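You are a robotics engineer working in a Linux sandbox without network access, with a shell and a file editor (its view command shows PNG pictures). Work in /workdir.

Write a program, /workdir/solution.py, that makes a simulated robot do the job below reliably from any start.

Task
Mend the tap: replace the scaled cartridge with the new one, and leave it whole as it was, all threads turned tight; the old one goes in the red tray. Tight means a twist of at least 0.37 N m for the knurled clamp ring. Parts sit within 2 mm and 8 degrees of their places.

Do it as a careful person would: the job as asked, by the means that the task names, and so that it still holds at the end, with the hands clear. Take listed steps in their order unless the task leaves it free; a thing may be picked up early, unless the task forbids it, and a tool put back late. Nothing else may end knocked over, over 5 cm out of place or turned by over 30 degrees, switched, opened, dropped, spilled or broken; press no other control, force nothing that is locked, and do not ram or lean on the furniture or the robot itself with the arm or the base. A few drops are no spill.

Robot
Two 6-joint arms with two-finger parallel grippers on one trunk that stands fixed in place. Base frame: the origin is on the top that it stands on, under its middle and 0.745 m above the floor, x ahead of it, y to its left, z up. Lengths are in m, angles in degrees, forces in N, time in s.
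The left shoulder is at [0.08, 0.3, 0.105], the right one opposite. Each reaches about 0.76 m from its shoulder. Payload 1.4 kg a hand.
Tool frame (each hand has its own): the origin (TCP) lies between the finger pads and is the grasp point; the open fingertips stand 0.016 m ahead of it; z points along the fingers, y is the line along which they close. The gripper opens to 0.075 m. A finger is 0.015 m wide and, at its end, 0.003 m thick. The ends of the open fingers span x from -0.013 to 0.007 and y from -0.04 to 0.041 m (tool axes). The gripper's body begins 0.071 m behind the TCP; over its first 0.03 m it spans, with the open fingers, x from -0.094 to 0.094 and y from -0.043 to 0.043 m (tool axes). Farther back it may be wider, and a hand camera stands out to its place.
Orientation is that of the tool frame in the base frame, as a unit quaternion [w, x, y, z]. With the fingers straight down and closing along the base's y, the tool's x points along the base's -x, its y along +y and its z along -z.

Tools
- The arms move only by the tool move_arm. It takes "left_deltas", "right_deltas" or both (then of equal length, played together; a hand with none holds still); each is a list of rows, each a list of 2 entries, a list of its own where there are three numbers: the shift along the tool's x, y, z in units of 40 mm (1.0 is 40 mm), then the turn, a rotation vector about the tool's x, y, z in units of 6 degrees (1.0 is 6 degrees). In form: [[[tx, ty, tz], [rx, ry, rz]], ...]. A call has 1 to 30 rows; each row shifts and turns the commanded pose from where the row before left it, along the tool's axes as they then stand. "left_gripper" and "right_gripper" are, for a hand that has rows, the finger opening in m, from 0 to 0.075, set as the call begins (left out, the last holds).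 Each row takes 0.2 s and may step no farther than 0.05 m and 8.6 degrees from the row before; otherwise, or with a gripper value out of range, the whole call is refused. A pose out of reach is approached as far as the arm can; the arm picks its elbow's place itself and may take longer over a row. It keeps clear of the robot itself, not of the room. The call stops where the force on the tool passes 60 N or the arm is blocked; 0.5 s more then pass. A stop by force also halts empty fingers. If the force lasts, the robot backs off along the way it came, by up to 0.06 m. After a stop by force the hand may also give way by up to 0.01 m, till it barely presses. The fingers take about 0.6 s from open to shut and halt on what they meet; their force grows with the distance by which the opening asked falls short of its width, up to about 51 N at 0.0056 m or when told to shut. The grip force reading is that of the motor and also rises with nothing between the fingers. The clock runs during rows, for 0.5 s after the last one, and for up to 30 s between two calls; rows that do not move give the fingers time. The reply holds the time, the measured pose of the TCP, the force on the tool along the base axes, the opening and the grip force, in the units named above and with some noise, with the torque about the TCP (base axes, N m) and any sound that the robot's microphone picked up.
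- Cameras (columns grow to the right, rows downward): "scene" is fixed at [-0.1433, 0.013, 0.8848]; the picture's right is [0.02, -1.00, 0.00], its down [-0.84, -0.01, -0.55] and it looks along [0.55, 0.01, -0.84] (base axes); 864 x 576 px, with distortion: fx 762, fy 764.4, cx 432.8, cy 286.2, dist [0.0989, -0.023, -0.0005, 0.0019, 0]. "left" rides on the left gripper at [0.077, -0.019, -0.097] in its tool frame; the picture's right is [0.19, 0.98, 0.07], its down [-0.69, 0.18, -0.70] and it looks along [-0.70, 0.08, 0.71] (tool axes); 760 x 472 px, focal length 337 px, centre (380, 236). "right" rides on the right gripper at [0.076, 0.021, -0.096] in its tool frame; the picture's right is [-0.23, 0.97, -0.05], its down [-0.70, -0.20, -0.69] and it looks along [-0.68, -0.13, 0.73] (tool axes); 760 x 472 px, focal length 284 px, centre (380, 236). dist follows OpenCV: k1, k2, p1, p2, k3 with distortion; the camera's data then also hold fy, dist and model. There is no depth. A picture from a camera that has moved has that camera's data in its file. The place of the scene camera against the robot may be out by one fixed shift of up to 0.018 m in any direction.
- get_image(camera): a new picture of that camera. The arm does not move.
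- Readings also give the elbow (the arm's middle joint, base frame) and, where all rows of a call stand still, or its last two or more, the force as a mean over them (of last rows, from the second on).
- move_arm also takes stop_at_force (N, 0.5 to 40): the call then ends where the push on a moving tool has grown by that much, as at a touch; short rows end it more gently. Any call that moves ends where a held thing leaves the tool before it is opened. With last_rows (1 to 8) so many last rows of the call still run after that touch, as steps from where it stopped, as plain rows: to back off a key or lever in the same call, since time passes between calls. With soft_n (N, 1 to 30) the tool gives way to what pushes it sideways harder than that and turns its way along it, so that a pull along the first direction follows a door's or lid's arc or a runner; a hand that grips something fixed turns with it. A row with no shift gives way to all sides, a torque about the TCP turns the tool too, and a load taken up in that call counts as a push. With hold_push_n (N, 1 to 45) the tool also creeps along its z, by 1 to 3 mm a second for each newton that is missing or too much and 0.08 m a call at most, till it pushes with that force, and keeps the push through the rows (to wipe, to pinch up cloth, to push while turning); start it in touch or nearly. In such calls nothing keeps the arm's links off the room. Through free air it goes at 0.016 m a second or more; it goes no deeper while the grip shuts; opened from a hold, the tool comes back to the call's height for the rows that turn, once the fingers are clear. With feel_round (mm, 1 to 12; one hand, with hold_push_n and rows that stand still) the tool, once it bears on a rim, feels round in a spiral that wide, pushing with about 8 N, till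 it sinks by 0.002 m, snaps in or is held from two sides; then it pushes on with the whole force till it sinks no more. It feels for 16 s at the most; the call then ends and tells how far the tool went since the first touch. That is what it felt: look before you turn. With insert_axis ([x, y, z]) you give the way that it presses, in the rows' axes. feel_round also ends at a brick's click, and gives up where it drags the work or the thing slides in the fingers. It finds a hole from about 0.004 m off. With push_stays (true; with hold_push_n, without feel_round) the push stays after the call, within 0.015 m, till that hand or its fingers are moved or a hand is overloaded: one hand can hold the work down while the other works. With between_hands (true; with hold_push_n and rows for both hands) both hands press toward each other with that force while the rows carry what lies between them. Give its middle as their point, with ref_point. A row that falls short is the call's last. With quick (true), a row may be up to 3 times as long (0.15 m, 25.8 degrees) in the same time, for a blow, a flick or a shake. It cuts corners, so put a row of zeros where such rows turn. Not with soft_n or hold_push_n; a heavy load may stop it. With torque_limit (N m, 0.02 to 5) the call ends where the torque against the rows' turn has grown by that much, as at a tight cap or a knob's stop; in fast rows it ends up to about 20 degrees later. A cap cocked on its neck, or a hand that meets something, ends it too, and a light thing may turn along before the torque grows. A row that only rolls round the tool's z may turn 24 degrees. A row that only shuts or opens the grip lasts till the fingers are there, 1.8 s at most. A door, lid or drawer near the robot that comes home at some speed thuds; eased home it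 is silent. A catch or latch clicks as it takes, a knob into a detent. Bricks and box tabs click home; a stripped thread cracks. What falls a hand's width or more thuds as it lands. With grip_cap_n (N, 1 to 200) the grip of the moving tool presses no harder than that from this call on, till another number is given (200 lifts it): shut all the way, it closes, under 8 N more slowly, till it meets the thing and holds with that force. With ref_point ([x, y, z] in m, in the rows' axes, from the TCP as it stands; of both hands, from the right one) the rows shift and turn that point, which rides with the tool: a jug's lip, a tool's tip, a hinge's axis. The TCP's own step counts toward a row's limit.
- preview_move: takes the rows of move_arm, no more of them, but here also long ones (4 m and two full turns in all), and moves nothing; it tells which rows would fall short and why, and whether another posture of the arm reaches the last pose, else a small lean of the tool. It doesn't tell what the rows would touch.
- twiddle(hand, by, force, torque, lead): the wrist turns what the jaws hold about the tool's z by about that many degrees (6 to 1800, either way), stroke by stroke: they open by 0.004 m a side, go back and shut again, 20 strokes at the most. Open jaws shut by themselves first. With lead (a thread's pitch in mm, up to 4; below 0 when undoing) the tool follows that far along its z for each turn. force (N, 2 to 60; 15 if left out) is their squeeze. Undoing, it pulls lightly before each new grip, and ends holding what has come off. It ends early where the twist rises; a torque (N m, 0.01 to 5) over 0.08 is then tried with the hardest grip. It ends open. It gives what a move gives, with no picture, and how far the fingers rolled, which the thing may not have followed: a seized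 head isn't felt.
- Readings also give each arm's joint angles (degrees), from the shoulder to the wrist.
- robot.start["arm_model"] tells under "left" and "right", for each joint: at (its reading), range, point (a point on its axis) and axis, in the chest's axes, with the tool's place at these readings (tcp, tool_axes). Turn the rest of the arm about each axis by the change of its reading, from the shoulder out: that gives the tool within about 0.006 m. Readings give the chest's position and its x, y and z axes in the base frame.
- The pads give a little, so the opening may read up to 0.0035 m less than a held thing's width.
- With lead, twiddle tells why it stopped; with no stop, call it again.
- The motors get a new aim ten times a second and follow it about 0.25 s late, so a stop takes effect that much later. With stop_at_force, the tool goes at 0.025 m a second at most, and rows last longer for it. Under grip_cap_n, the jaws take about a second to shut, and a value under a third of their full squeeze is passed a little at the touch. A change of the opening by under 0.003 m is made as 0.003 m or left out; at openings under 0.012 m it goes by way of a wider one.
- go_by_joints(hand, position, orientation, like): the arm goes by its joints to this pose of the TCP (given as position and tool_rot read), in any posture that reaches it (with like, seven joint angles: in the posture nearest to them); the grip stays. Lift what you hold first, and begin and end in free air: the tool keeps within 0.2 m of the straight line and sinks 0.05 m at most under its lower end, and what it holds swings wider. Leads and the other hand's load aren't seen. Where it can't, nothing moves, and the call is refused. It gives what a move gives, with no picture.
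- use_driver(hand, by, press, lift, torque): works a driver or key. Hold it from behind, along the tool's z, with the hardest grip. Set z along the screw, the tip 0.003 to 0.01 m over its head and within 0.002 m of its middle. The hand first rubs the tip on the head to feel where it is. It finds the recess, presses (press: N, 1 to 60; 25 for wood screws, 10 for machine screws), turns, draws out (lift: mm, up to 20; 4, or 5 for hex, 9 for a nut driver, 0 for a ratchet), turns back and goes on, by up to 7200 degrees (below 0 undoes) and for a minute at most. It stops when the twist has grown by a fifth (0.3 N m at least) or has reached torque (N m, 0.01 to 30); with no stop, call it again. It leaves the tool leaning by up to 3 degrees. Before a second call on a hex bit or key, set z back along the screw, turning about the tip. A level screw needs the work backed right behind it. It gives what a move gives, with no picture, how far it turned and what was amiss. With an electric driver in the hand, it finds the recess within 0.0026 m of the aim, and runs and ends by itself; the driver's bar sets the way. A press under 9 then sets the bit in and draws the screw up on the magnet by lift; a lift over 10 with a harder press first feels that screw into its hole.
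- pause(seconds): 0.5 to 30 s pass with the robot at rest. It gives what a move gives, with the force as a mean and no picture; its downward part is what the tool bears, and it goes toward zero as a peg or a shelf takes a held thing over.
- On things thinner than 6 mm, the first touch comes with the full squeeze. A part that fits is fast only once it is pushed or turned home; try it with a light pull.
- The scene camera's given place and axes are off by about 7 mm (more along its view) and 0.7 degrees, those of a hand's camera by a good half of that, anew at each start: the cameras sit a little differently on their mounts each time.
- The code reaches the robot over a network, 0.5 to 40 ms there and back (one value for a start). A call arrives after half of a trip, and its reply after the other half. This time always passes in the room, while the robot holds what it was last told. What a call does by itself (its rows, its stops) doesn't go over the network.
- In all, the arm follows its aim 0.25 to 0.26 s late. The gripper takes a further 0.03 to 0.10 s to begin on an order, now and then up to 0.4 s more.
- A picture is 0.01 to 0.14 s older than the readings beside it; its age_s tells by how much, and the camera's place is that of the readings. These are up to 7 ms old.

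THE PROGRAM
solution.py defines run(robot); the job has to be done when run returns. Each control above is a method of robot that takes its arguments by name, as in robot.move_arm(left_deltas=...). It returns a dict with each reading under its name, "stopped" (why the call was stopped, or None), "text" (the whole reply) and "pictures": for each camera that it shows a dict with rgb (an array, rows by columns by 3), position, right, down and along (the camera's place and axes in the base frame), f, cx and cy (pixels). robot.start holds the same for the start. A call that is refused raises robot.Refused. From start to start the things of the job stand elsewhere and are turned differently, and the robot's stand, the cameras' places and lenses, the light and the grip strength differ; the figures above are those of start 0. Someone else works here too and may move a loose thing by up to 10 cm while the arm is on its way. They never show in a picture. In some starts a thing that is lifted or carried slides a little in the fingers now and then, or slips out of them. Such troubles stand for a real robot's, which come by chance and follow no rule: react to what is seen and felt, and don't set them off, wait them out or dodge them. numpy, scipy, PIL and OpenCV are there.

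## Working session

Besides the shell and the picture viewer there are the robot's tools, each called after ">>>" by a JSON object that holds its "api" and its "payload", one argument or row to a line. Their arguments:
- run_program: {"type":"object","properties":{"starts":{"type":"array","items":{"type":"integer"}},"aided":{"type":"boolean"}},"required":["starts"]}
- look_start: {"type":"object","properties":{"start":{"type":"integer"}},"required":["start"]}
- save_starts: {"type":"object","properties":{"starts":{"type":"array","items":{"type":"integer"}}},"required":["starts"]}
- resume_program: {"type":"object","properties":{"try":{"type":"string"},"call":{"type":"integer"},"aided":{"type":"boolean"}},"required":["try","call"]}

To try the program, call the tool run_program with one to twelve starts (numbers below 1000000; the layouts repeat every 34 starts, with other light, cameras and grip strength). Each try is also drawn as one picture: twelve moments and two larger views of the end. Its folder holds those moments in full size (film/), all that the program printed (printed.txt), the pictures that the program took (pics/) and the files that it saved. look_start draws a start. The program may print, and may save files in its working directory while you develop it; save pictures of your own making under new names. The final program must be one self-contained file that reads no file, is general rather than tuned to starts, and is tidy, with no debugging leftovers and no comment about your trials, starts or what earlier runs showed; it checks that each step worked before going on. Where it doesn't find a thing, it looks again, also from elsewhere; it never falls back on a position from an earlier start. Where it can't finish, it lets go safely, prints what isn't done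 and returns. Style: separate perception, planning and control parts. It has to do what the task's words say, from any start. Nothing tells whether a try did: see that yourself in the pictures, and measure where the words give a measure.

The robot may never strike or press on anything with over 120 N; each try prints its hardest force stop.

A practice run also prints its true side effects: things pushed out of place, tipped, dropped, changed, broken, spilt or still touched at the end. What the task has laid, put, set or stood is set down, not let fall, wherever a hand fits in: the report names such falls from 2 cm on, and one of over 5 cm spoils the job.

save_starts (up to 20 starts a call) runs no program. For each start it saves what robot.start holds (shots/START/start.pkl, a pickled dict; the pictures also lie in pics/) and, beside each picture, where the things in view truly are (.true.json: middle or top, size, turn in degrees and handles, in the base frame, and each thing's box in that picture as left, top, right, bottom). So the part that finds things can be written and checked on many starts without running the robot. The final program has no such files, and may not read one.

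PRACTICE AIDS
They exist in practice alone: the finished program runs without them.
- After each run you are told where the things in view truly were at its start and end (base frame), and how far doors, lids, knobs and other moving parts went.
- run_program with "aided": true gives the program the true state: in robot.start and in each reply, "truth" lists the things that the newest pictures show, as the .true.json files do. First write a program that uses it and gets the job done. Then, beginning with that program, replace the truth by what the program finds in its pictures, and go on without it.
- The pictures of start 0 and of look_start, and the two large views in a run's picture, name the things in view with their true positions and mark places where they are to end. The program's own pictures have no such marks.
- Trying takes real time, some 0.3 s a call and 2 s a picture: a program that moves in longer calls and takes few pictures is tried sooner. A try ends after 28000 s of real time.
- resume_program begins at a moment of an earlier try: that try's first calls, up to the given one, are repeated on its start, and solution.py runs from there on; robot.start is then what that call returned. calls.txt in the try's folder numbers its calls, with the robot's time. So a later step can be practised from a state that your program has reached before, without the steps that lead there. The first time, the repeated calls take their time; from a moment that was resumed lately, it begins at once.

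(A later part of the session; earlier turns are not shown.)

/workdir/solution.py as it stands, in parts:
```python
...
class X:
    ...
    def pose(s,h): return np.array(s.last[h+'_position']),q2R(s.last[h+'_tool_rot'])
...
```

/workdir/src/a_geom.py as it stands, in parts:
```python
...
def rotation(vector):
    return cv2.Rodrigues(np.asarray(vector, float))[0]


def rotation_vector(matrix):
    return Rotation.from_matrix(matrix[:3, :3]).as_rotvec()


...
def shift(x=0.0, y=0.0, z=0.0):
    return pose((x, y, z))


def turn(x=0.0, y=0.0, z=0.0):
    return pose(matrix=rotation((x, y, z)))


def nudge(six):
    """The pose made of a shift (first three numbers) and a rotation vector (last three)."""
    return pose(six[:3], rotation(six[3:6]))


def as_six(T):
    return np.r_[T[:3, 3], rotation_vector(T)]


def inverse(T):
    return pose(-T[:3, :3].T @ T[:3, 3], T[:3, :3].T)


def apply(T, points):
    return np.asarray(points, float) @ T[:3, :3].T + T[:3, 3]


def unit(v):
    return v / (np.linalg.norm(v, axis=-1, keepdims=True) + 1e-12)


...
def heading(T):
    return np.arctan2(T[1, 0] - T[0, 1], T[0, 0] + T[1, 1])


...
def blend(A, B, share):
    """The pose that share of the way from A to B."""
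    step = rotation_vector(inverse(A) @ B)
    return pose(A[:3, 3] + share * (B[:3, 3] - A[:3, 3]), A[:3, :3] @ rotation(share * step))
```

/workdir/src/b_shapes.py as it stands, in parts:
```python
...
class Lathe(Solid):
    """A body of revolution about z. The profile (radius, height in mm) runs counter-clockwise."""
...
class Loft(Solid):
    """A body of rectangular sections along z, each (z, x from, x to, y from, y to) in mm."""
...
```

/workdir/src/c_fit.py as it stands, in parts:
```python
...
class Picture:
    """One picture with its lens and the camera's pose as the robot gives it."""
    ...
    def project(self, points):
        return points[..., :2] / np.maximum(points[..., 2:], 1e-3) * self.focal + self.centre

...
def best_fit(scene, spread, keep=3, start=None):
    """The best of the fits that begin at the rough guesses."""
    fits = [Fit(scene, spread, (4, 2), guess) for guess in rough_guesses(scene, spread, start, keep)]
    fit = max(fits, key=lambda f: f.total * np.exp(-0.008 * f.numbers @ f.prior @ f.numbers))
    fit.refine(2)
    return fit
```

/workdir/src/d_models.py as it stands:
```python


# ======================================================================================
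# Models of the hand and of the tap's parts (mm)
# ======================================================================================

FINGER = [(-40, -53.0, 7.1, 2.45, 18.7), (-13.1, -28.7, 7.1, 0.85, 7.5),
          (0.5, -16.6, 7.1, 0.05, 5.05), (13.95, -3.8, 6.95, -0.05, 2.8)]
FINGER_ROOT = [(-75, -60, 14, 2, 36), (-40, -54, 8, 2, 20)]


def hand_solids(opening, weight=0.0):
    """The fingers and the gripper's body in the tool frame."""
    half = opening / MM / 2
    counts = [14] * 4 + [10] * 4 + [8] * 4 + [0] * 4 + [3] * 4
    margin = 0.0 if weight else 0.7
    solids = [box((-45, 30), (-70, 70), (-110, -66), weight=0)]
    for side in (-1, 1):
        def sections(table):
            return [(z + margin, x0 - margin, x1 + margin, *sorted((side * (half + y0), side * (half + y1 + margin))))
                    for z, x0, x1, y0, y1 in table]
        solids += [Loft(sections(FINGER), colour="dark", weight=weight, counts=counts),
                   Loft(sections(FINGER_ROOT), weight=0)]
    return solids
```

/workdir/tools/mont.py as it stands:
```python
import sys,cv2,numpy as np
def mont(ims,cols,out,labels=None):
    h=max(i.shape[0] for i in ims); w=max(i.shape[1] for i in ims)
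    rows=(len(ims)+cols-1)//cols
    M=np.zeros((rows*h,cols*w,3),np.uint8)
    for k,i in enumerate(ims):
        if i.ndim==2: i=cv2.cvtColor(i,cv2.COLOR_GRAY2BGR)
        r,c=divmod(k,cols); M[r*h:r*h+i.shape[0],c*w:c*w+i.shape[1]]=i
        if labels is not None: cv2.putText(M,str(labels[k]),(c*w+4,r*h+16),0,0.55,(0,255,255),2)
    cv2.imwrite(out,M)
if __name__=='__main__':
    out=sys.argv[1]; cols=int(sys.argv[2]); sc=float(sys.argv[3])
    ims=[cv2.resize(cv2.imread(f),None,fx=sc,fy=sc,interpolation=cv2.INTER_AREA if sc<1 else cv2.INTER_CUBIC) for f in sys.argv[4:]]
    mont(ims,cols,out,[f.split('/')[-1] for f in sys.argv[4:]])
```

```bash
cd /workdir; cat >> src/d_models.py <<'E'


def limbs_only(solid):
    solid.counts[0][:] = 0
    return solid


PLATE = box((-65, 65), (-55, 55), (-0.5, 20.4), colour="blue", spacing=2.5)
BODY = [PLATE,
        Lathe([(0, 20.4), (30.8, 20.4), (30.8, 22), (28.1, 25), (28.1, 104), (0, 104)]),
        limbs_only(rod((0, -20, 57.6), (0, -106, 79.1), 10.2)),
        limbs_only(rod((0, -106, 79.1), (0, -118.5, 77.6), 10.2)),
        rod((0, -106, 79), (0, -106, 56), 9, weight=0)]
DOME = [Lathe([(0, 104), (28.1, 104), (28.1, 126.9), (25.2, 131.6), (18, 135), (0, 135)])]
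LEVER = [Lathe([(0, 140.3), (19.05, 140.3), (19.05, 163.9), (0, 163.9)]),
         Loft([(17, -8.9, 8.9, 157.5, 162.4), (85.8, -8.9, 8.9, 168.2, 173.0)], turn(x=90 * DEG))]
PLUG = [Lathe([(0, 163.9), (8.8, 163.9), (8.8, 173.2), (5.3, 175.2), (0, 175.2)], colour="red")]
E
cat > src/e_arm.py <<'E'


# ======================================================================================
# Kinematics and calibration of one arm
# ======================================================================================

class Chain:
    """The six joints of an arm, from the model that the robot gives."""

    def __init__(self, start, side):
        model = start["arm_model"][side]
        self.used = [k for k, (low, high) in enumerate(model["range"]) if high > low]
        chest = pose(start["chest position"], np.array(start["chest axes"], float).T)
        self.home = np.array(model["at"])[self.used] * DEG
        self.limits = np.array(model["range"])[self.used] * DEG
        self.points = apply(chest, np.array(model["point"])[self.used])
        self.axes = unit(np.array(model["axis"])[self.used] @ chest[:3, :3].T)
        self.tool = chest @ pose(model["tcp"], Rotation.from_matrix(np.array(model["tool_axes"]).T).as_matrix())
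        self.foot = self.points[0] * [1, 1, 0]

    def links(self, joints):
        frames = [np.eye(4)]
        for point, axis, angle in zip(self.points, self.axes, joints - self.home):
            R = rotation(axis * angle)
            frames.append(frames[-1] @ pose(point - R @ point, R))
        return frames

    def forward(self, joints):
        return self.links(joints)[-1] @ self.tool

    def solve(self, target, joints):
        """The joint angles near the given ones that bring the tool to the target, or None."""
        for _ in range(40):
            frames = self.links(joints)
            tool = frames[-1] @ self.tool
            error = np.r_[target[:3, 3] - tool[:3, 3], rotation_vector(target @ inverse(tool))]
            if np.abs(error).max() < 2e-5:
                return joints
            axes = np.array([F[:3, :3] @ axis for F, axis in zip(frames, self.axes)])
            arms = np.array([tool[:3, 3] - apply(F, point) for F, point in zip(frames, self.points)])
            slopes = np.c_[np.cross(axes, arms), axes].T
            step = np.linalg.solve(slopes.T @ slopes + 1e-6 * np.eye(6), slopes.T @ error)
            joints = joints + step * min(1, 0.35 / np.abs(step).max())
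        return None

    def margin(self, joints):
        """How far the nearest joint is from its end."""
        if joints is None:
            return -np.pi
        return min((joints - self.limits[:, 0]).min(), (self.limits[:, 1] - joints).min())


class Calibration:
    """A Kalman filter for where a hand truly is against the tap.

    Its state: the joints' steady offsets (6), their play, which changes as they move (6), and the tap's
    place and heading (4). The frame in which these hold is called the world here.
    """
    OFFSET, PLAY = 1.8 * DEG, 0.3 * DEG

    def __init__(self, chain):
        self.chain = chain
        self.state = np.zeros(16)
        self.covariance = np.diag(np.r_[[self.OFFSET] * 6, [self.PLAY] * 6, np.ones(4)] ** 2)

    @property
    def offsets(self):
        return self.state[:6] + self.state[6:12]

    @property
    def tap(self):
        return pose(self.state[12:15]) @ turn(z=self.state[15])

    def put_tap(self, tap, spread):
        self.state[12:] = *tap[:3, 3], heading(tap)
        self.covariance[12:] = self.covariance[:, 12:] = 0
        self.covariance[12:, 12:] = np.diag(np.square(spread))

    def moved(self, travel):
        """Lets the play be forgotten as the joints move."""
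        keep = np.ones(16)
        keep[6:12] = np.exp(-0.03 - np.abs(travel) / (25 * DEG) - np.abs(travel).max() / (80 * DEG))
        self.state *= keep
        self.covariance = self.covariance * np.outer(keep, keep) + np.diag((1 - keep ** 2) * self.PLAY ** 2)

    def tool(self, joints, read, state=None):
        state = self.state if state is None else state
        return self.chain.forward(joints + state[:6] + state[6:12]) @ inverse(self.chain.forward(joints)) @ read

    def tap_in_tool(self, joints, read):
        """The tap's pose in the tool frame, and its slopes (a nudge in the tap's own frame) by the state."""
        def seen(state):
            return inverse(self.tool(joints, read, state)) @ pose(state[12:15]) @ turn(z=state[15])
        now = seen(self.state)
        slopes = np.array([as_six(inverse(now) @ seen(self.state + step)) / 1e-5 for step in 1e-5 * np.eye(16)]).T
        return now, slopes

    def update(self, slopes, prior, mean, covariance):
        """Takes in a fit of the tap's nudge that started from the given prior."""
        gain = self.covariance @ slopes.T @ np.linalg.inv(prior)
        self.state = self.state + gain @ mean
        self.covariance = self.covariance - gain @ (prior - covariance) @ gain.T
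E
cat > tools/x2.py <<'E'

import pickle,time
LOG=[]
np.set_printoptions(precision=1,suppress=True,linewidth=200)
def say(*a): print(*a,file=open('say.txt','a'))
def q2T(p,q): return pose(p,Rotation.from_quat([q[1],q[2],q[3],q[0]]).as_matrix())
def mm(T):
    s=as_six(T); return np.r_[s[:3]*1000,s[3:]/DEG]
DOWN=pose(matrix=np.diag([-1.,1,-1]))
def ori(az,tilt): return turn(z=az*DEG)@turn(y=-tilt*DEG)@DOWN
STILL=[[0,0,0],[0,0,0]]
class XArm:
    def __init__(s,x,h):
        s.x=x; s.h=h; s.chain=Chain(x.r.start,h); s.cal=Calibration(s.chain); s.aim=s.read; s.q0=s.q; s.mount=None
    @property
    def read(s): return q2T(s.x.last[s.h+'_position'],s.x.last[s.h+'_tool_rot'])
    @property
    def q(s): return np.array(s.x.last[s.h+'_joint angles'])[s.chain.used]*DEG
    @property
    def w(s): return s.x.last[s.h+'_gripper_width']
    @property
    def tool(s): return s.cal.tool(s.q,s.read)
    @property
    def intap(s): return inverse(s.cal.tap)@s.tool
    def toread(s,T):
        q=s.chain.solve(T,s.q+s.cal.offsets)
        if s.chain.margin(q-s.cal.offsets)<2*DEG: say('LIMIT',(q-s.cal.offsets)/DEG)
        return s.chain.forward(q-s.cal.offsets)@inverse(s.chain.forward(s.q))@s.read
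    def rows(s,T,step,ang):
        d=as_six(inverse(s.aim)@T); n=int(max(1,np.ceil(np.linalg.norm(d[:3])/step),np.ceil(np.linalg.norm(d[3:])/DEG/ang)))
        P=[blend(s.aim,T,i/n) for i in range(n+1)]
        D=[as_six(inverse(a)@b) for a,b in zip(P,P[1:])]
        return [[(d[:3]/0.04).tolist(),(d[3:]/DEG/6).tolist()] for d in D]
    def took(s,r,tag=''):
        s.x.last=s.x.rec('move',r); s.cal.moved(s.q-s.q0); s.q0=s.q; h=s.h
        extra=[l for l in r['text'].split('\n') if not l.startswith(('left_','right_','clock','chest','left joints','right joints','truth'))]
        T=s.intap; e=s.read[:3,3]-s.aim[:3,3]
        say(f'#{s.x.n}',tag,h[0],'t',r['clock'],'p',T[:3,3]*1000,'err',e*1000,'rot',rotation_vector(s.read@inverse(s.aim))/DEG,'F',r[h+'_wrist_force'],'T',r[h+'_wrist_torque'],'w',r[h+'_gripper_width'],r[h+'_finger_force'],*([r['stopped']] if r['stopped'] else []),*extra)
        return r
    def cmd(s,T,grip=None,step=0.04,ang=7,still=0,tag='',**kw):
        rows=s.rows(T,step,ang)+[STILL]*still; s.aim=T
        while rows:
            a={s.h+'_deltas':rows[:30]}; rows=rows[30:]
            if grip is not None: a[s.h+'_gripper']=grip
            r=s.took(s.x.r.move_arm(**a,**kw),tag)
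        return r
    def go(s,T,**kw): return s.cmd(s.toread(s.cal.tap@T),**kw)
    def rel(s,x=0,y=0,z=0,**kw):
        a=s.toread(s.tool); b=s.toread(pose(s.cal.tap[:3,:3]@[x*MM,y*MM,z*MM])@s.tool)
        return s.cmd(s.aim@inverse(a)@b,**kw)
    def spin(s,deg,step=5,**kw):
        a=s.toread(s.tool); b=s.toread(s.cal.tap@turn(z=deg*DEG)@s.intap)
        return s.cmd(s.aim@inverse(a)@b,ang=step,**kw)
    def grip(s,w,**kw): return s.cmd(s.aim,grip=w,still=3,**kw)
    def fine(s,T,n=4,tol=0.4):
        for k in range(n):
            want=s.toread(s.cal.tap@T); e=as_six(inverse(s.read)@want)
            if np.linalg.norm(e[:3])<tol*MM: break
            s.cmd(s.aim@nudge(e*0.7),still=1,tag='fine')
    def pic(s,tag='pic'):
        r=s.x.rec(tag,s.x.r.get_image(camera=s.h)); P=Picture(r['pictures'][s.h])
        if s.mount is None:
            M=inverse(P.given)@s.read; hs=hand_solids(s.w,1.0)
            f=best_fit(lambda l:[(P,[(x,nudge(l)@M) for x in hs])],[2.5*MM,2.5*MM,4*MM]+[0.3*DEG]*3); s.mount=nudge(f.numbers)@M
        r['cam_from_tap']=LOG[-1][1]['cam_from_tap']=s.mount@inverse(s.intap); LOG[-1][1]['mount']=s.mount
        return P
    def look(s,solids,tag='look'):
        P=s.pic(tag); now,J=s.cal.tap_in_tool(s.q,s.read); C=J@s.cal.covariance@J.T+np.diag([0.1*MM]*3+[0.05*DEG]*3)**2
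        hs=[(x,s.mount) for x in hand_solids(s.w)]
        before=s.intap
        f=best_fit(lambda l:[(P,[(x,s.mount@now@nudge(l)) for x in solids]+hs)],C)
        if f.support>0.25: s.cal.update(J,C,f.numbers,f.covariance)
        LOG[-1][1]['cam_from_tap']=s.mount@inverse(s.intap)
        say(f'#{s.x.n} look',s.h,'sup %.2f n %d'%(f.support,f.count),'change',mm(inverse(before)@s.intap),'p',s.intap[:3,3]*1000)
        return P
class X:
    def __init__(s,robot):
        s.r=robot; s.last=robot.start; s.n=-1; s.rec('start',robot.start)
        s.L=XArm(s,'left'); s.R=XArm(s,'right')
    def rec(s,tag,r):
        s.n+=1; LOG.append((tag,dict(r))); return r
    def truth(s,*names):
        r=s.rec('scene',s.r.get_image(camera='scene')); T=inverse(s.TT)
        say('truth',*[f"{t['name']} {apply(T,t['centre'])*1000} yaw {t['yaw']-heading(s.TT)/DEG:.0f} tilt {t['tilt']} {t['size']};" for t in r['truth'] if 'yaw' in t and 'centre' in t and any(n in t['name'] for n in names)])
    def settruth(s):
        T={t['name']:t for t in s.r.start['truth']}; b=T['spare basin mixer']; p=T['lever plug']['centre']
        s.TT=pose((p[0],p[1],b['foot_top_z'][0]),rotation((0,0,b['yaw']*DEG)))
        for a in (s.L,s.R): a.cal.put_tap(s.TT,[1*MM]*3+[0.5*DEG])
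    def az(s,a):
        d=apply(inverse(s.TT),a.chain.foot); return np.arctan2(-d[1],-d[0])/DEG
    def state(s):
        return dict(n=s.n,TT=s.TT,arms=[(a.cal.state.tolist(),a.cal.covariance.tolist(),a.aim.tolist(),a.mount.tolist()) for a in (s.L,s.R)])
    def restore(s,d):
        s.TT=np.array(d['TT']); s.n=d['n']
        for a,v in zip((s.L,s.R),d['arms']): a.cal.state,a.cal.covariance,a.aim,a.mount=map(np.array,v)
    def save(s):
        pickle.dump(LOG,open('log.pkl','wb')); d=s.state(); d['TT']=d['TT'].tolist(); open('state.txt','w').write('STATE='+repr(d)+'\n')
def at(az,d,z,tilt=22,side=0):
    return turn(z=az*DEG)@shift(d*MM,side*MM,z*MM)@ori(0,tilt)
def run(robot):
    x=X(robot)
    if 'STATE' in globals(): x.restore(STATE)
    try: steps(x,x.L,x.R)
    finally: x.save()
E
cat > mk.sh <<'E'
#!/bin/bash
# mk.sh [run dir whose state to resume]
cat src/[a-e]_*.py tools/x2.py ex.py > solution.py
[ -n "$1" ] && cat $1/state.txt >> solution.py && tail -1 $1/calls.txt
exit 0
E
chmod +x mk.sh
cat > ex.py <<'E'
ALL=BODY+DOME+LEVER+PLUG
def steps(x,L,R):
    x.settruth(); az=x.az(L); ar=x.az(R)
    L.cmd(shift(0.30,0.3,0.22)@ori(0,22))
    L.go(at(az,-100,225)); L.look(ALL)
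    L.go(at(az+25,-70,215)); L.look(ALL)
    L.go(at(az,-50,205)); L.look(ALL)
    R.cmd(shift(0.30,-0.3,0.2)@ori(0,22))
    R.go(at(ar,-170,190,30)); R.look(ALL)
    R.go(at(ar,-135,185,38)); R.look(ALL)
    L.go(at(az,-1.6,205),grip=0.04); L.look(ALL)
    L.go(at(az,-1.6,188)); L.fine(at(az,-1.6,188)); L.look(ALL)
    L.go(at(az,-1.6,180.5)); L.fine(at(az,-1.6,180.5)); L.look(ALL); R.pic()
    L.grip(0.0); L.pic(); R.pic()
    for k in range(10): L.rel(z=2,still=2,tag='pull')
    L.pic(); R.pic(); x.truth('plug','lever','basin')
E
./mk.sh
```

```text
(no output)
```

>>> {"api": "run_program", "payload": {
  "starts": [0],
  "aided": true
}}

```text
start 0: the program ran to its end; ended at 36 s after 43 calls; force stops 0; side effects: mt button is still touched; picture: runs/006_start0/film.png
truly, at the start (base frame, m): spare basin mixer middle [0.307, 0.074, 0.055], turned -125.0 degrees; new cartridge middle [0.359, 0.284, 0.033], turned -17.0 degrees; dome cover middle [0.333, 0.056, 0.115], turned -125.0 degrees; mixer lever middle [0.306, 0.075, 0.152], turned -125.0 degrees; lever plug middle [0.333, 0.056, 0.162], turned -125.0 degrees; red tray top [0.148, -0.054, -0.001], turned -131.0 degrees; grey spares tray middle [0.431, 0.299, 0.001], turned -123.0 degrees; orange t-shirt middle [0.337, -0.19, 0.017], its own corners (two of the hem, then the upper outer ends) [[0.39, -0.205, -0.002], [0.33, -0.192, -0.004], [0.352, -0.121, -0.004], [0.296, -0.306, -0.004]], the middle of its top edge [0.279, -0.187, -0.003], 22% lying open; mixer leaflet middle [0.59, 0.073, 0.127], turned -128.0 degrees; red tray middle [0.148, -0.054, 0.009], turned -131.0 degrees
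truly, at the end (base frame, m): spare basin mixer middle [0.307, 0.074, 0.055], turned -125.0 degrees; new cartridge middle [0.359, 0.284, 0.033], turned -17.0 degrees; dome cover middle [0.333, 0.056, 0.115], turned -125.0 degrees; mixer lever middle [0.306, 0.075, 0.152], turned -125.0 degrees; lever plug middle [0.334, 0.055, 0.18], turned -125.0 degrees; scaled cartridge middle [0.332, 0.057, 0.115], turned -125.0 degrees; red tray top [0.148, -0.054, -0.001], turned -131.0 degrees; red tray middle [0.148, -0.054, 0.009], turned -131.0 degrees; orange t-shirt middle [0.337, -0.19, 0.017], its own corners (two of the hem, then the upper outer ends) [[0.39, -0.205, -0.002], [0.33, -0.192, -0.004], [0.352, -0.121, -0.004], [0.296, -0.306, -0.004]], the middle of its top edge [0.279, -0.187, -0.003], 22% lying open; mixer leaflet middle [0.59, 0.073, 0.127], turned -128.0 degrees; grey spares tray middle [0.431, 0.299, 0.001], turned -123.0 degrees
```

```bash
cd /workdir
cat > tools/last.py <<'E'
import sys; exec(open('/workdir/tools/dev.py').read())
run=sys.argv[1]; n=[int(a) for a in sys.argv[2].split(',')]; half=float(sys.argv[3]) if len(sys.argv)>3 else 0.045; cols=int(sys.argv[4]) if len(sys.argv)>4 else 4
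L=pickle.load(open(glob.glob(f'/workdir/runs/{run}*/log.pkl')[0],'rb')); V=[];last=None
for t,r in L:
    if 'left_position' in r: last=r
    if 'cam_from_tap' in r: V.append((r,last))
ims=[]
for i in n:
    r,last=V[i]; c,p=list(r['pictures'].items())[0]; P=Picture(p)
    LT=[x for x,_ in V[:(i%len(V))+1] if 'left' in x['pictures']][-1]
    tcp=apply(inverse(LT['cam_from_tap'])@LT['mount'],[0,0,0])-[0,0,0.02]
    X=apply(r['cam_from_tap'],tcp); px=P.project(X); h=half*P.focal[0]/X[2]
    up=P.project(apply(r['cam_from_tap'],tcp+[0,0,0.01]))-px
    M=cv2.getRotationMatrix2D(tuple(px),np.degrees(np.arctan2(up[0],-up[1])),220/h); M[:,2]+=[220-px[0],220-px[1]]
    ims.append(cv2.warpAffine((255*(P.rgb[...,::-1]/255)**0.85).astype(np.uint8),M,(440,440),flags=cv2.INTER_CUBIC))
mont(ims,cols,'/workdir/view/a.png',n); print(len(V))
E
cut -c1-210 runs/006*/say.txt; python3 tools/last.py 006 -6,-5,-4,-3,-2,-1 0.035 3
```

```text
#1  l t 1.4 p [-181.6 -164.4  226.7] err [ 2.5 -0.9  1.7] rot [ 0.  -0.4 -0.1] F [0.7, 0.4, 1.6] T [0.0, -0.05, -0.01] w 0.075 0.0
#2  l t 3.1 p [ -13.6 -101.3  224.7] err [-0.7  2.6 -0.8] rot [0.2 0.  0.7] F [-0.9, 0.7, -0.2] T [0.02, 0.06, -0.04] w 0.075 0.1
#3 look left sup 0.55 n 936 change [ 9.5 10.7  5.3 -0.5  5.3  2.9] p [ -25.  -106.9  216.3]
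#4  l t 5.0 p [ 22.  -68.7 214.2] err [-1.6  1.6 -0.7] rot [ 0.   0.3 -0.1] F [-0.1, 1.6, -1.6] T [-0.01, 0.03, -0.08] w 0.075 0.2
#5 look left sup 0.54 n 710 change [-1.6  2.6 -0.6 -0.1  0.1 -0.1] p [ 19.1 -68.3 215.3]
#6  l t 6.7 p [ -5.6 -50.6 207. ] err [-0.5  0.8  2.1] rot [ 0.1 -0.2  0.1] F [1.0, -2.0, 3.1] T [0.06, 0.01, 0.05] w 0.075 0.0
#7 look left sup 0.60 n 569 change [-1.2 -2.2  1.1 -0.2  0.2  0.1] p [ -3.3 -49.4 206.4]
#8  r t 8.4 p [310.2 176.2 205.1] err [-0.6  0.9  0.1] rot [-0.2  0.7 -0.2] F [2.3, 0.0, 2.0] T [-0.01, 0.0, -0.02] w 0.075 0.1
#9  r t 10.5 p [171.   -6.2 189.3] err [ 0.1 -1.7 -0.9] rot [-0.4  0.4 -0.5] F [-2.2, -2.6, -3.1] T [0.05, 0.05, -0.02] w 0.075 0.1
#10 look right sup 0.57 n 921 change [12.9 -0.1 -2.  -3.2  2.3  3.4] p [183.2  -6.8 184.7]
#11  r t 12.0 p [134.8  -5.3 188.3] err [ 0.5 -0.4  2.6] rot [ 0.3  0.2 -0.5] F [-1.0, -2.1, -1.7] T [-0.04, 0.11, 0.0] w 0.075 0.1
#12 look right sup 0.54 n 896 change [ 0.5  2.2 -0.  -0.4  0.2 -0.1] p [135.1  -7.5 188. ]
#13  l t 13.2 p [ -0.8  -2.7 206. ] err [-0.4  0.7  0.6] rot [-0.1 -0.4  0.3] F [-2.5, 2.1, -3.5] T [0.01, -0.07, 0.01] w 0.04 0.0
#14 look left sup 0.59 n 299 change [-0.9 -0.5 -2.3  0.1 -0.1  0.2] p [ -0.3  -2.9 208.5]
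#15  l t 14.3 p [ -1.   -1.7 186.7] err [ 0.1  0.4 -1.4] rot [0.4 0.1 0.1] F [2.1, -3.9, 2.9] T [0.03, 0.05, 0.03] w 0.04 0.0
#16 fine l t 15.2 p [ -0.4  -1.8 186.3] err [ 0.   0.6 -2.7] rot [0.8 0.3 0.4] F [-0.3, -0.4, -0.3] T [-0.05, 0.01, 0.01] w 0.04 0.2
#17 fine l t 16.2 p [  0.   -1.4 188.3] err [ 0.1  0.3 -1.9] rot [0.3 0.3 0.1] F [-0.4, -0.9, -0.2] T [0.0, 0.02, 0.02] w 0.04 0.1
#18 fine l t 17.1 p [ -0.1  -1.6 188.2] err [-0. -0. -2.] rot [ 0.2  0.3 -0.1] F [1.0, -1.0, 0.2] T [0.01, -0.03, 0.02] w 0.04 0.0
#19 fine l t 18.1 p [  0.2  -2.2 188.9] err [-0.6  0.2 -1. ] rot [ 0.2  0.2 -0.3] F [-1.1, -0.3, -1.1] T [-0.02, -0.01, 0.04] w 0.04 0.0
#20 look left sup 0.61 n 364 change [-0.5  0.5  0.1 -0.2  0.1 -0.5] p [ -0.3  -1.6 188.9]
#21  l t 19.1 p [  0.1  -2.1 179. ] err [-0.6  0.  -1.8] rot [0.2 0.4 0.2] F [1.5, -1.3, 1.3] T [0.02, 0.03, 0.02] w 0.04 0.1
#22 fine l t 20.0 p [ -0.6  -2.1 179.1] err [-0.8  0.5 -2.9] rot [0.4 0.7 0. ] F [-1.0, 0.2, -2.1] T [-0.02, -0.02, 0.0] w 0.04 0.0
#23 fine l t 21.0 p [ -0.1  -0.7 181.3] err [ 0.  -0.2 -1.9] rot [ 0.3  0.4 -0. ] F [0.9, -0.5, 0.6] T [0.02, 0.01, 0.02] w 0.04 0.1
#24 fine l t 21.9 p [ -0.1  -0.7 181.3] err [ 0.2 -0.5 -1.7] rot [ 0.3  0.3 -0.1] F [0.6, -1.5, 1.3] T [0.01, 0.04, 0.0] w 0.04 0.0
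#25 fine l t 22.9 p [ -0.2  -1.4 181.9] err [-0.1 -0.3 -0.9] rot [ 0.2  0.2 -0.2] F [1.0, -1.0, 0.1] T [-0.01, 0.03, 0.03] w 0.04 0.0
#26 look left sup 0.58 n 379 change [-0.2  0.6  0.3 -0.   0.1 -0.2] p [ -0.8  -1.1 181.8]
#28  l t 24.7 p [ -0.3  -1.6 181.3] err [-0.8 -0.4 -1.4] rot [ 0.   0.4 -0.3] F [-1.1, -0.4, 0.3] T [-0.05, 0.0, 0.02] w 0.0162 51.0
#31 pull l t 26.0 p [ -0.7  -1.6 181.3] err [-0.4 -0.2 -3.4] rot [ 0.1  0.5 -0.3] F [-1.0, -0.2, -1.8] T [-0.02, 0.03, 0.01] w 0.0162 51.1
#32 pull l t 27.1 p [ -0.4  -1.5 181.4] err [-0.4 -0.5 -5.3] rot [ 0.4  0.7 -0.2] F [-0.1, 0.0, -1.0] T [-0.06, 0.04, -0.03] w 0.0162 50.7
#33 pull l t 28.3 p [ -0.5  -1.3 181.7] err [-0.1 -0.5 -7. ] rot [ 0.5  0.9 -0.2] F [0.1, 0.7, -2.1] T [-0.09, 0.01, 0.05] w 0.0162 50.7
#34 pull l t 29.4 p [ -0.1  -1.3 181.8] err [-0.2 -1.  -8.9] rot [ 0.7  1.  -0.2] F [-1.1, 0.3, -3.4] T [-0.07, -0.01, -0.02] w 0.0162 50.8
#35 pull l t 30.6 p [ -0.5  -1.2 181.9] err [  0.2  -0.7 -10.8] rot [ 1.   1.3 -0.3] F [-0.9, -1.0, -4.2] T [-0.05, -0.03, 0.01] w 0.0162 50.5
#36 pull l t 31.7 p [ -0.2  -1.3 182.6] err [  0.1  -1.1 -12.2] rot [ 1.1  1.4 -0.2] F [0.1, 0.7, -3.7] T [-0.1, -0.04, -0.01] w 0.0162 51.5
#37 pull l t 32.9 p [ -0.1  -1.3 186.6] err [  0.1  -1.2 -10. ] rot [ 0.8  1.2 -0.3] F [-0.4, 0.5, -0.8] T [-0.04, -0.04, -0.02] w 0.0162 51.0
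#38 pull l t 34.0 p [ -0.6  -0.6 192.5] err [ 0.9 -1.  -6. ] rot [ 0.6  0.9 -0.3] F [0.9, -0.6, -1.2] T [0.0, 0.01, 0.02] w 0.0162 51.6 heard: pop
#39 pull l t 35.2 p [ -0.3  -0.4 195.2] err [ 0.9 -1.4 -5.2] rot [ 0.5  0.8 -0.2] F [-0.6, 0.0, -0.5] T [-0.04, 0.03, 0.0] w 0.0162 51.0
#40 pull l t 36.3 p [ -0.5  -1.2 199.4] err [ 0.4 -0.9 -3. ] rot [ 0.3  0.5 -0.2] F [0.2, 0.6, -2.0] T [-0.02, 0.0, -0.01] w 0.0162 51.1
truth spare basin mixer [  0.2 -31.6  60. ] yaw 0 tilt 0 [0.13, 0.174, 0.12]; mixer lever [ -0.1 -33.  157. ] yaw 0 tilt 0 [0.038, 0.105, 0.034]; lever plug [  0.2   1.4 185. ] yaw 0 tilt 0 [0.018, 0.018, 0.017
13
```

View /workdir/view/a.png

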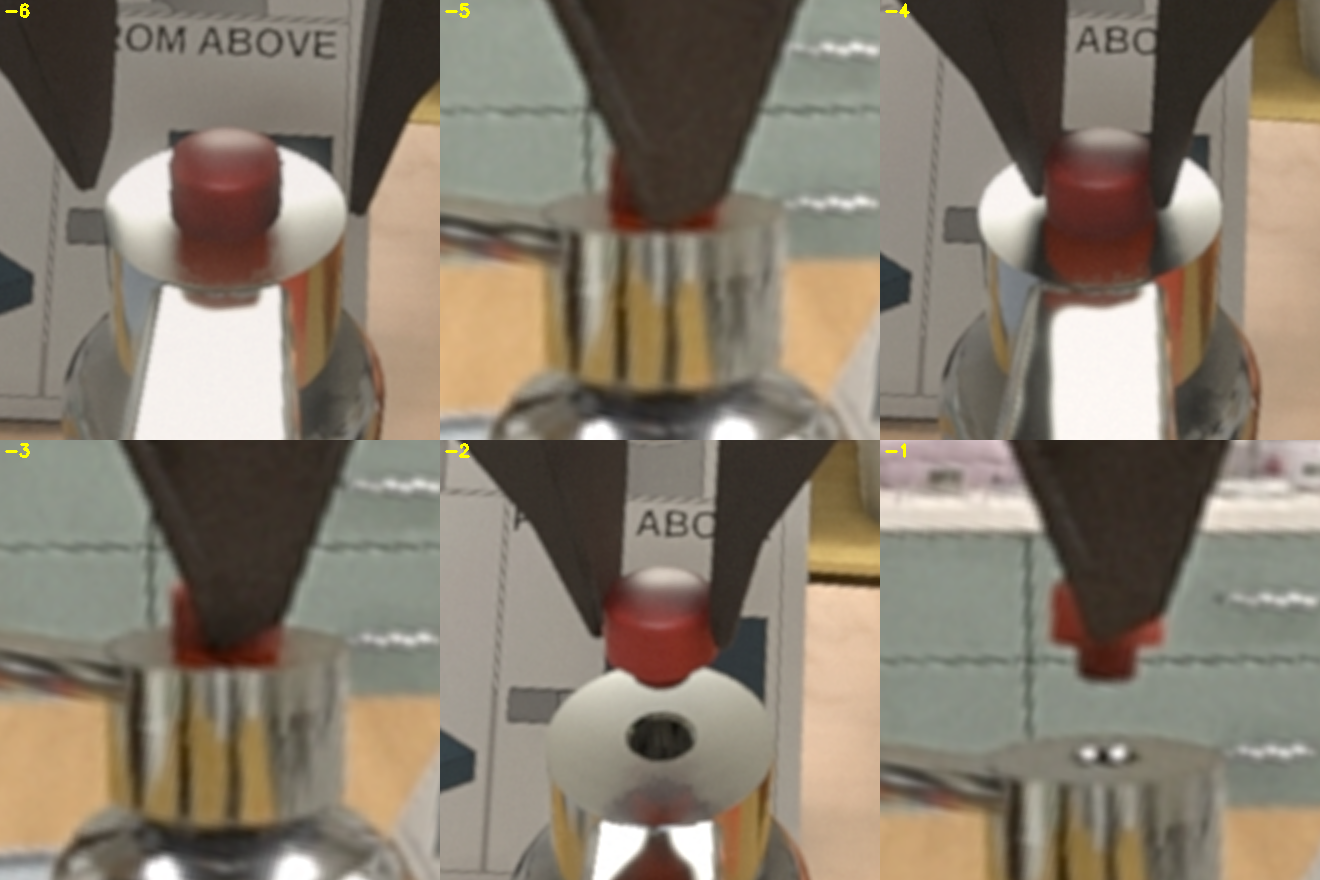

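```bash
cd /workdir
cat > ex0.py <<'E'
ALL=BODY+DOME+LEVER+PLUG
def spot(x,px,py,z,tilt=22,da=0):
    return inverse(x.TT)@shift(px,py,x.TT[2,3]+z*MM)@ori(np.degrees(np.arctan2(py-0.3,px-0.06))+da,tilt)
def put(x,L,px,py,z,w,top=215):
    L.go(spot(x,px,py,top)); L.go(spot(x,px,py,z+25)); L.pic()
    L.go(spot(x,px,py,z+4),step=0.006,still=1)
    for k in range(4): L.rel(z=-3,still=1,tag='down')
    L.rel(z=4,still=1); L.grip(w); L.pic(); L.rel(z=45,step=0.01); L.pic(); L.go(spot(x,px,py,top))
def onto(x,L,az,z,w,solids,d=-1.6):
    L.go(at(az,-50,210),grip=w); L.look(solids)
    L.go(at(az,d,z+35),still=1); L.look(solids)
    L.go(at(az,d,z+10),step=0.008,still=1); L.look(solids)
    L.go(at(az,d,z),step=0.004,still=1); L.fine(at(az,d,z),n=2); L.look(solids); x.R.pic()
E
cat > ex.py <<'E'
def steps(x,L,R):
    az=x.az(L)
    L.rel(z=15); put(x,L,0.26,0.19,181.3-158,0.04); x.truth('plug')
    onto(x,L,90,158,0.06,BODY+DOME+LEVER); L.grip(0.0); L.pic(); R.pic()
    for k in range(12): L.rel(z=4,still=1,tag='pull')
    L.pic(); R.pic(); x.truth('lever','basin','scaled')
E
sed -i 's/x2.py ex.py/x2.py ex0.py ex.py/' mk.sh; ./mk.sh runs/006*
```

```text
43 36.5 s get_image
```

>>> {"api": "resume_program", "payload": {
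  "try": "006_start0",
  "call": 43,
  "aided": true
}}

```text
start 0: the program ran to its end; ended at 72 s after 45 calls; force stops 0; side effects: mt lever is still touched; picture: runs/007_start0/film.png
truly, at the start (base frame, m): spare basin mixer middle [0.307, 0.074, 0.055], turned -125.0 degrees; new cartridge middle [0.359, 0.284, 0.033], turned -17.0 degrees; dome cover middle [0.333, 0.056, 0.115], turned -125.0 degrees; mixer lever middle [0.306, 0.075, 0.152], turned -125.0 degrees; lever plug middle [0.333, 0.056, 0.162], turned -125.0 degrees; red tray top [0.148, -0.054, -0.001], turned -131.0 degrees; grey spares tray middle [0.431, 0.299, 0.001], turned -123.0 degrees; orange t-shirt middle [0.337, -0.19, 0.017], its own corners (two of the hem, then the upper outer ends) [[0.39, -0.205, -0.002], [0.33, -0.192, -0.004], [0.352, -0.121, -0.004], [0.296, -0.306, -0.004]], the middle of its top edge [0.279, -0.187, -0.003], 22% lying open; mixer leaflet middle [0.59, 0.073, 0.127], turned -128.0 degrees; red tray middle [0.148, -0.054, 0.009], turned -131.0 degrees
truly, at the end (base frame, m): spare basin mixer middle [0.306, 0.075, 0.055], turned -125.0 degrees; new cartridge middle [0.359, 0.284, 0.033], turned -17.0 degrees; knurled clamp ring middle [0.332, 0.056, 0.114], turned -177.0 degrees; dome cover middle [0.332, 0.056, 0.115], turned -125.0 degrees; mixer lever middle [0.303, 0.077, 0.196], turned -125.0 degrees; lever plug middle [0.27, 0.186, 0.003], turned -112.0 degrees; scaled cartridge middle [0.331, 0.057, 0.115], turned -125.0 degrees; red tray top [0.148, -0.054, -0.001], turned -131.0 degrees; red tray middle [0.148, -0.054, 0.009], turned -131.0 degrees; orange t-shirt middle [0.337, -0.19, 0.017], its own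 corners (two of the hem, then the upper outer ends) [[0.39, -0.205, -0.002], [0.33, -0.192, -0.004], [0.352, -0.121, -0.004], [0.296, -0.306, -0.004]], the middle of its top edge [0.279, -0.187, -0.003], 22% lying open; mixer leaflet middle [0.59, 0.073, 0.127], turned -128.0 degrees; grey spares tray middle [0.431, 0.299, 0.001], turned -123.0 degrees
```

```bash
cd /workdir; cut -c1-200 runs/007*/say.txt | grep -v fine; tail -1 runs/007*/say.txt; python3 tools/last.py 007 0,1,2,-4,-3,-2,-1 0.05 4
```

```text
#44  l t 37.2 p [ -1.4  -2.1 218.2] err [0.2 0.4 1.1] rot [-0.2  0.1 -0.2] F [-4.2, 3.0, -4.8] T [-0.04, -0.02, 0.01] w 0.0162 51.1
#45  l t 38.6 p [ -66.4 -134.7  215.9] err [ 1.2 -2.3  0.7] rot [ 0.1 -0.   0.1] F [1.3, -1.0, 1.4] T [-0.04, -0.04, 0.03] w 0.0162 50.8
#46  l t 40.1 p [ -66.8 -136.7   51.2] err [-0.7 -0.6  3. ] rot [-0.2 -0.1  0. ] F [-0.1, -1.0, 2.6] T [0.01, 0.08, 0.04] w 0.0162 51.2
#48  l t 41.7 p [ -67.  -136.3   29.5] err [ 0.  -0.8  2.2] rot [-0.  -0.2  0.2] F [0.1, -0.3, 1.2] T [0.0, 0.03, -0.01] w 0.0162 50.7
#49 down l t 42.7 p [ -67.4 -135.6   27.4] err [ 0.8 -0.8  3.1] rot [-0.1 -0.4  0.2] F [0.1, -0.4, 1.1] T [0.02, 0.0, -0.02] w 0.0162 50.5
#50 down l t 43.6 p [ -67.7 -134.6   27. ] err [ 1.8 -1.1  5.7] rot [-0.2 -0.5  0.1] F [-1.7, -0.7, 6.4] T [0.1, 0.12, 0.03] w 0.0162 51.0
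#51 down l t 44.6 p [ -67.8 -134.1   26.9] err [ 2.2 -1.3  8.7] rot [-0.4 -0.7  0. ] F [-0.5, 0.2, 4.5] T [0.05, 0.05, 0.02] w 0.0162 51.6
#52 down l t 45.5 p [ -67.9 -133.9   26.8] err [ 2.5 -1.3 11.6] rot [-0.5 -0.8  0. ] F [-1.8, 0.5, 8.7] T [0.14, 0.19, 0.02] w 0.0162 51.0
#53  l t 46.5 p [ -67.5 -133.6   27.1] err [ 2.4 -1.8  7.9] rot [-0.5 -0.8 -0.1] F [-0.5, 0.9, 6.5] T [0.09, 0.12, 0.02] w 0.0162 51.5
#54  l t 48.0 p [ -67.3 -135.    24.1] err [ 1.3 -1.1  4.8] rot [-0.1 -0.2 -0.1] F [0.5, -0.6, 2.1] T [0.03, 0.05, 0.0] w 0.0402 0.1
#56  l t 49.6 p [ -68.  -136.7   62.6] err [ 0.3  0.5 -1.9] rot [ 0.3  0.3 -0. ] F [0.1, 0.5, -1.2] T [-0.04, -0.07, 0.02] w 0.0402 0.1
#58  l t 51.0 p [ -67.9 -137.8  213.5] err [-0.9  0.9 -1.9] rot [-0.   0.2 -0.3] F [-1.4, 2.4, -3.5] T [-0.06, -0.07, -0.06] w 0.0402 0.0
truth lever plug [ -70.4 -126.2    8. ] yaw 13 tilt 0 [0.018, 0.018, 0.017];
#60  l t 52.2 p [  0.8 -51.3 209.7] err [-1.2  0.7 -0.6] rot [ 0.1 -0.1 -0.1] F [-2.1, 2.5, -3.3] T [0.05, 0.02, -0.07] w 0.0601 0.0
#61 look left sup 0.55 n 522 change [-0.   1.   1.3  0.1  0.1 -0.1] p [ -0.2 -50.8 208.5]
#62  l t 53.6 p [  0.4  -4.2 194.6] err [-1.9  1.5  0.4] rot [ 0.2 -0.   0. ] F [-1.2, 1.6, -1.5] T [0.02, -0.01, 0.02] w 0.0601 0.0
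#63 look left sup 0.56 n 295 change [-0.5 -1.2 -1.1  0.   0.  -0. ] p [  1.6  -4.2 195.8]
#64  l t 55.4 p [  0.3  -0.8 167.4] err [ 0.3 -1.  -0.3] rot [0.1 0.2 0.1] F [0.2, -0.2, 1.0] T [0.05, 0.01, 0.03] w 0.0601 0.0
#65 look left sup 0.55 n 333 change [-0.5  0.4 -0.1 -0.   0.1 -0. ] p [ -0.1  -0.3 167.7]
#66  l t 57.0 p [  0.2  -1.3 157.8] err [ 0.5 -0.6 -0.3] rot [0.3 0.4 0.2] F [0.4, -1.6, 1.2] T [0.01, 0.03, 0.01] w 0.0601 0.0
#69 look left sup 0.58 n 342 change [-0.3  0.2  0.3 -0.   0.1  0. ] p [ -0.1  -0.5 158. ]
#71  l t 60.8 p [ -0.1  -0.5 157.9] err [ 0.5 -0.8 -0.6] rot [0.3 0.1 0.3] F [-0.9, -1.8, 0.8] T [0.16, -0.08, 0.07] w 0.037 51.0
#74 pull l t 61.8 p [ -0.2  -0.5 158.1] err [ 0.7 -0.8 -4.5] rot [0.2 0.1 0.1] F [-0.3, -0.4, -2.9] T [0.09, -0.08, 0.08] w 0.037 50.6
#75 pull l t 62.8 p [ -0.3  -0.5 158.1] err [ 0.8 -0.7 -8.5] rot [0.5 0.4 0.3] F [-0.4, -0.2, -7.2] T [0.04, -0.21, 0.04] w 0.037 51.4
#76 pull l t 63.7 p [  0.   -0.5 158.3] err [  0.8  -1.2 -12.4] rot [1.  1.1 0.1] F [-1.0, 0.1, -5.9] T [-0.28, -0.08, 0.04] w 0.037 51.1
#77 pull l t 64.7 p [ -0.2  -0.5 158.5] err [  1.1  -1.2 -16.3] rot [1.4 1.5 0.1] F [0.9, -0.2, -10.1] T [-0.34, -0.08, 0.05] w 0.037 50.9
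#78 pull l t 65.6 p [ -0.2  -0.6 158.7] err [  1.3  -1.4 -20.1] rot [1.6 1.8 0.1] F [0.7, -0.5, -12.0] T [-0.23, -0.09, -0.01] w 0.037 50.9
#79 pull l t 66.6 p [ -0.2  -0.6 159.3] err [  1.5  -1.6 -23.7] rot [2.1 2.3 0.1] F [0.4, 0.0, -14.1] T [-0.42, -0.03, 0.01] w 0.037 50.8
#80 pull l t 67.5 p [ -0.2  -1.  159.5] err [  1.5  -1.6 -27.6] rot [2.5 2.8 0.1] F [0.8, 0.0, -12.8] T [-0.37, -0.11, 0.02] w 0.037 50.6
#81 pull l t 68.5 p [  0.   -1.9 179.9] err [  0.6  -1.1 -10.7] rot [0.9 1.3 0. ] F [0.0, 1.3, -3.5] T [-0.06, -0.05, 0.0] w 0.037 50.7 heard: pop
#82 pull l t 69.4 p [ -0.4  -2.6 188.2] err [ 0.2 -0.2 -6.4] rot [0.6 1.1 0.1] F [-0.5, -0.6, -1.7] T [-0.03, -0.05, 0.02] w 0.037 51.3
#83 pull l t 70.4 p [ -0.2  -3.4 192.9] err [-0.5 -0.  -5.6] rot [0.6 0.9 0.1] F [-0.2, 0.5, -1.1] T [-0.06, -0.03, -0.04] w 0.037 51.2
#84 pull l t 71.3 p [ -0.5  -3.4 198.2] err [-0.2  0.2 -4.2] rot [0.4 0.7 0.1] F [-0.4, 1.3, -1.9] T [-0.02, -0.04, 0.0] w 0.037 51.0
#85 pull l t 72.3 p [ -0.7  -3.7 204.5] err [-0.4  0.6 -1.8] rot [0.1 0.7 0.1] F [-0.9, 0.9, -3.1] T [-0.06, 0.0, 0.01] w 0.037 50.6
truth spare basin mixer [ -0.1 -33.   60. ] yaw 0 tilt 0 [0.13, 0.174, 0.12]; mixer lever [  0.  -36.6 201. ] yaw 0 tilt 4 [0.038, 0.105, 0.034]; lever plug [ -70.4 -126.2    8. ] yaw 13 tilt 0 [0.018
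truth spare basin mixer [ -0.1 -33.   60. ] yaw 0 tilt 0 [0.13, 0.174, 0.12]; mixer lever [  0.  -36.6 201. ] yaw 0 tilt 4 [0.038, 0.105, 0.034]; lever plug [ -70.4 -126.2    8. ] yaw 13 tilt 0 [0.018, 0.018, 0.017]; scaled cartridge [  0.3  -2.2 120. ] yaw 0 tilt 0 [0.035, 0.038, 0.068];
12
```

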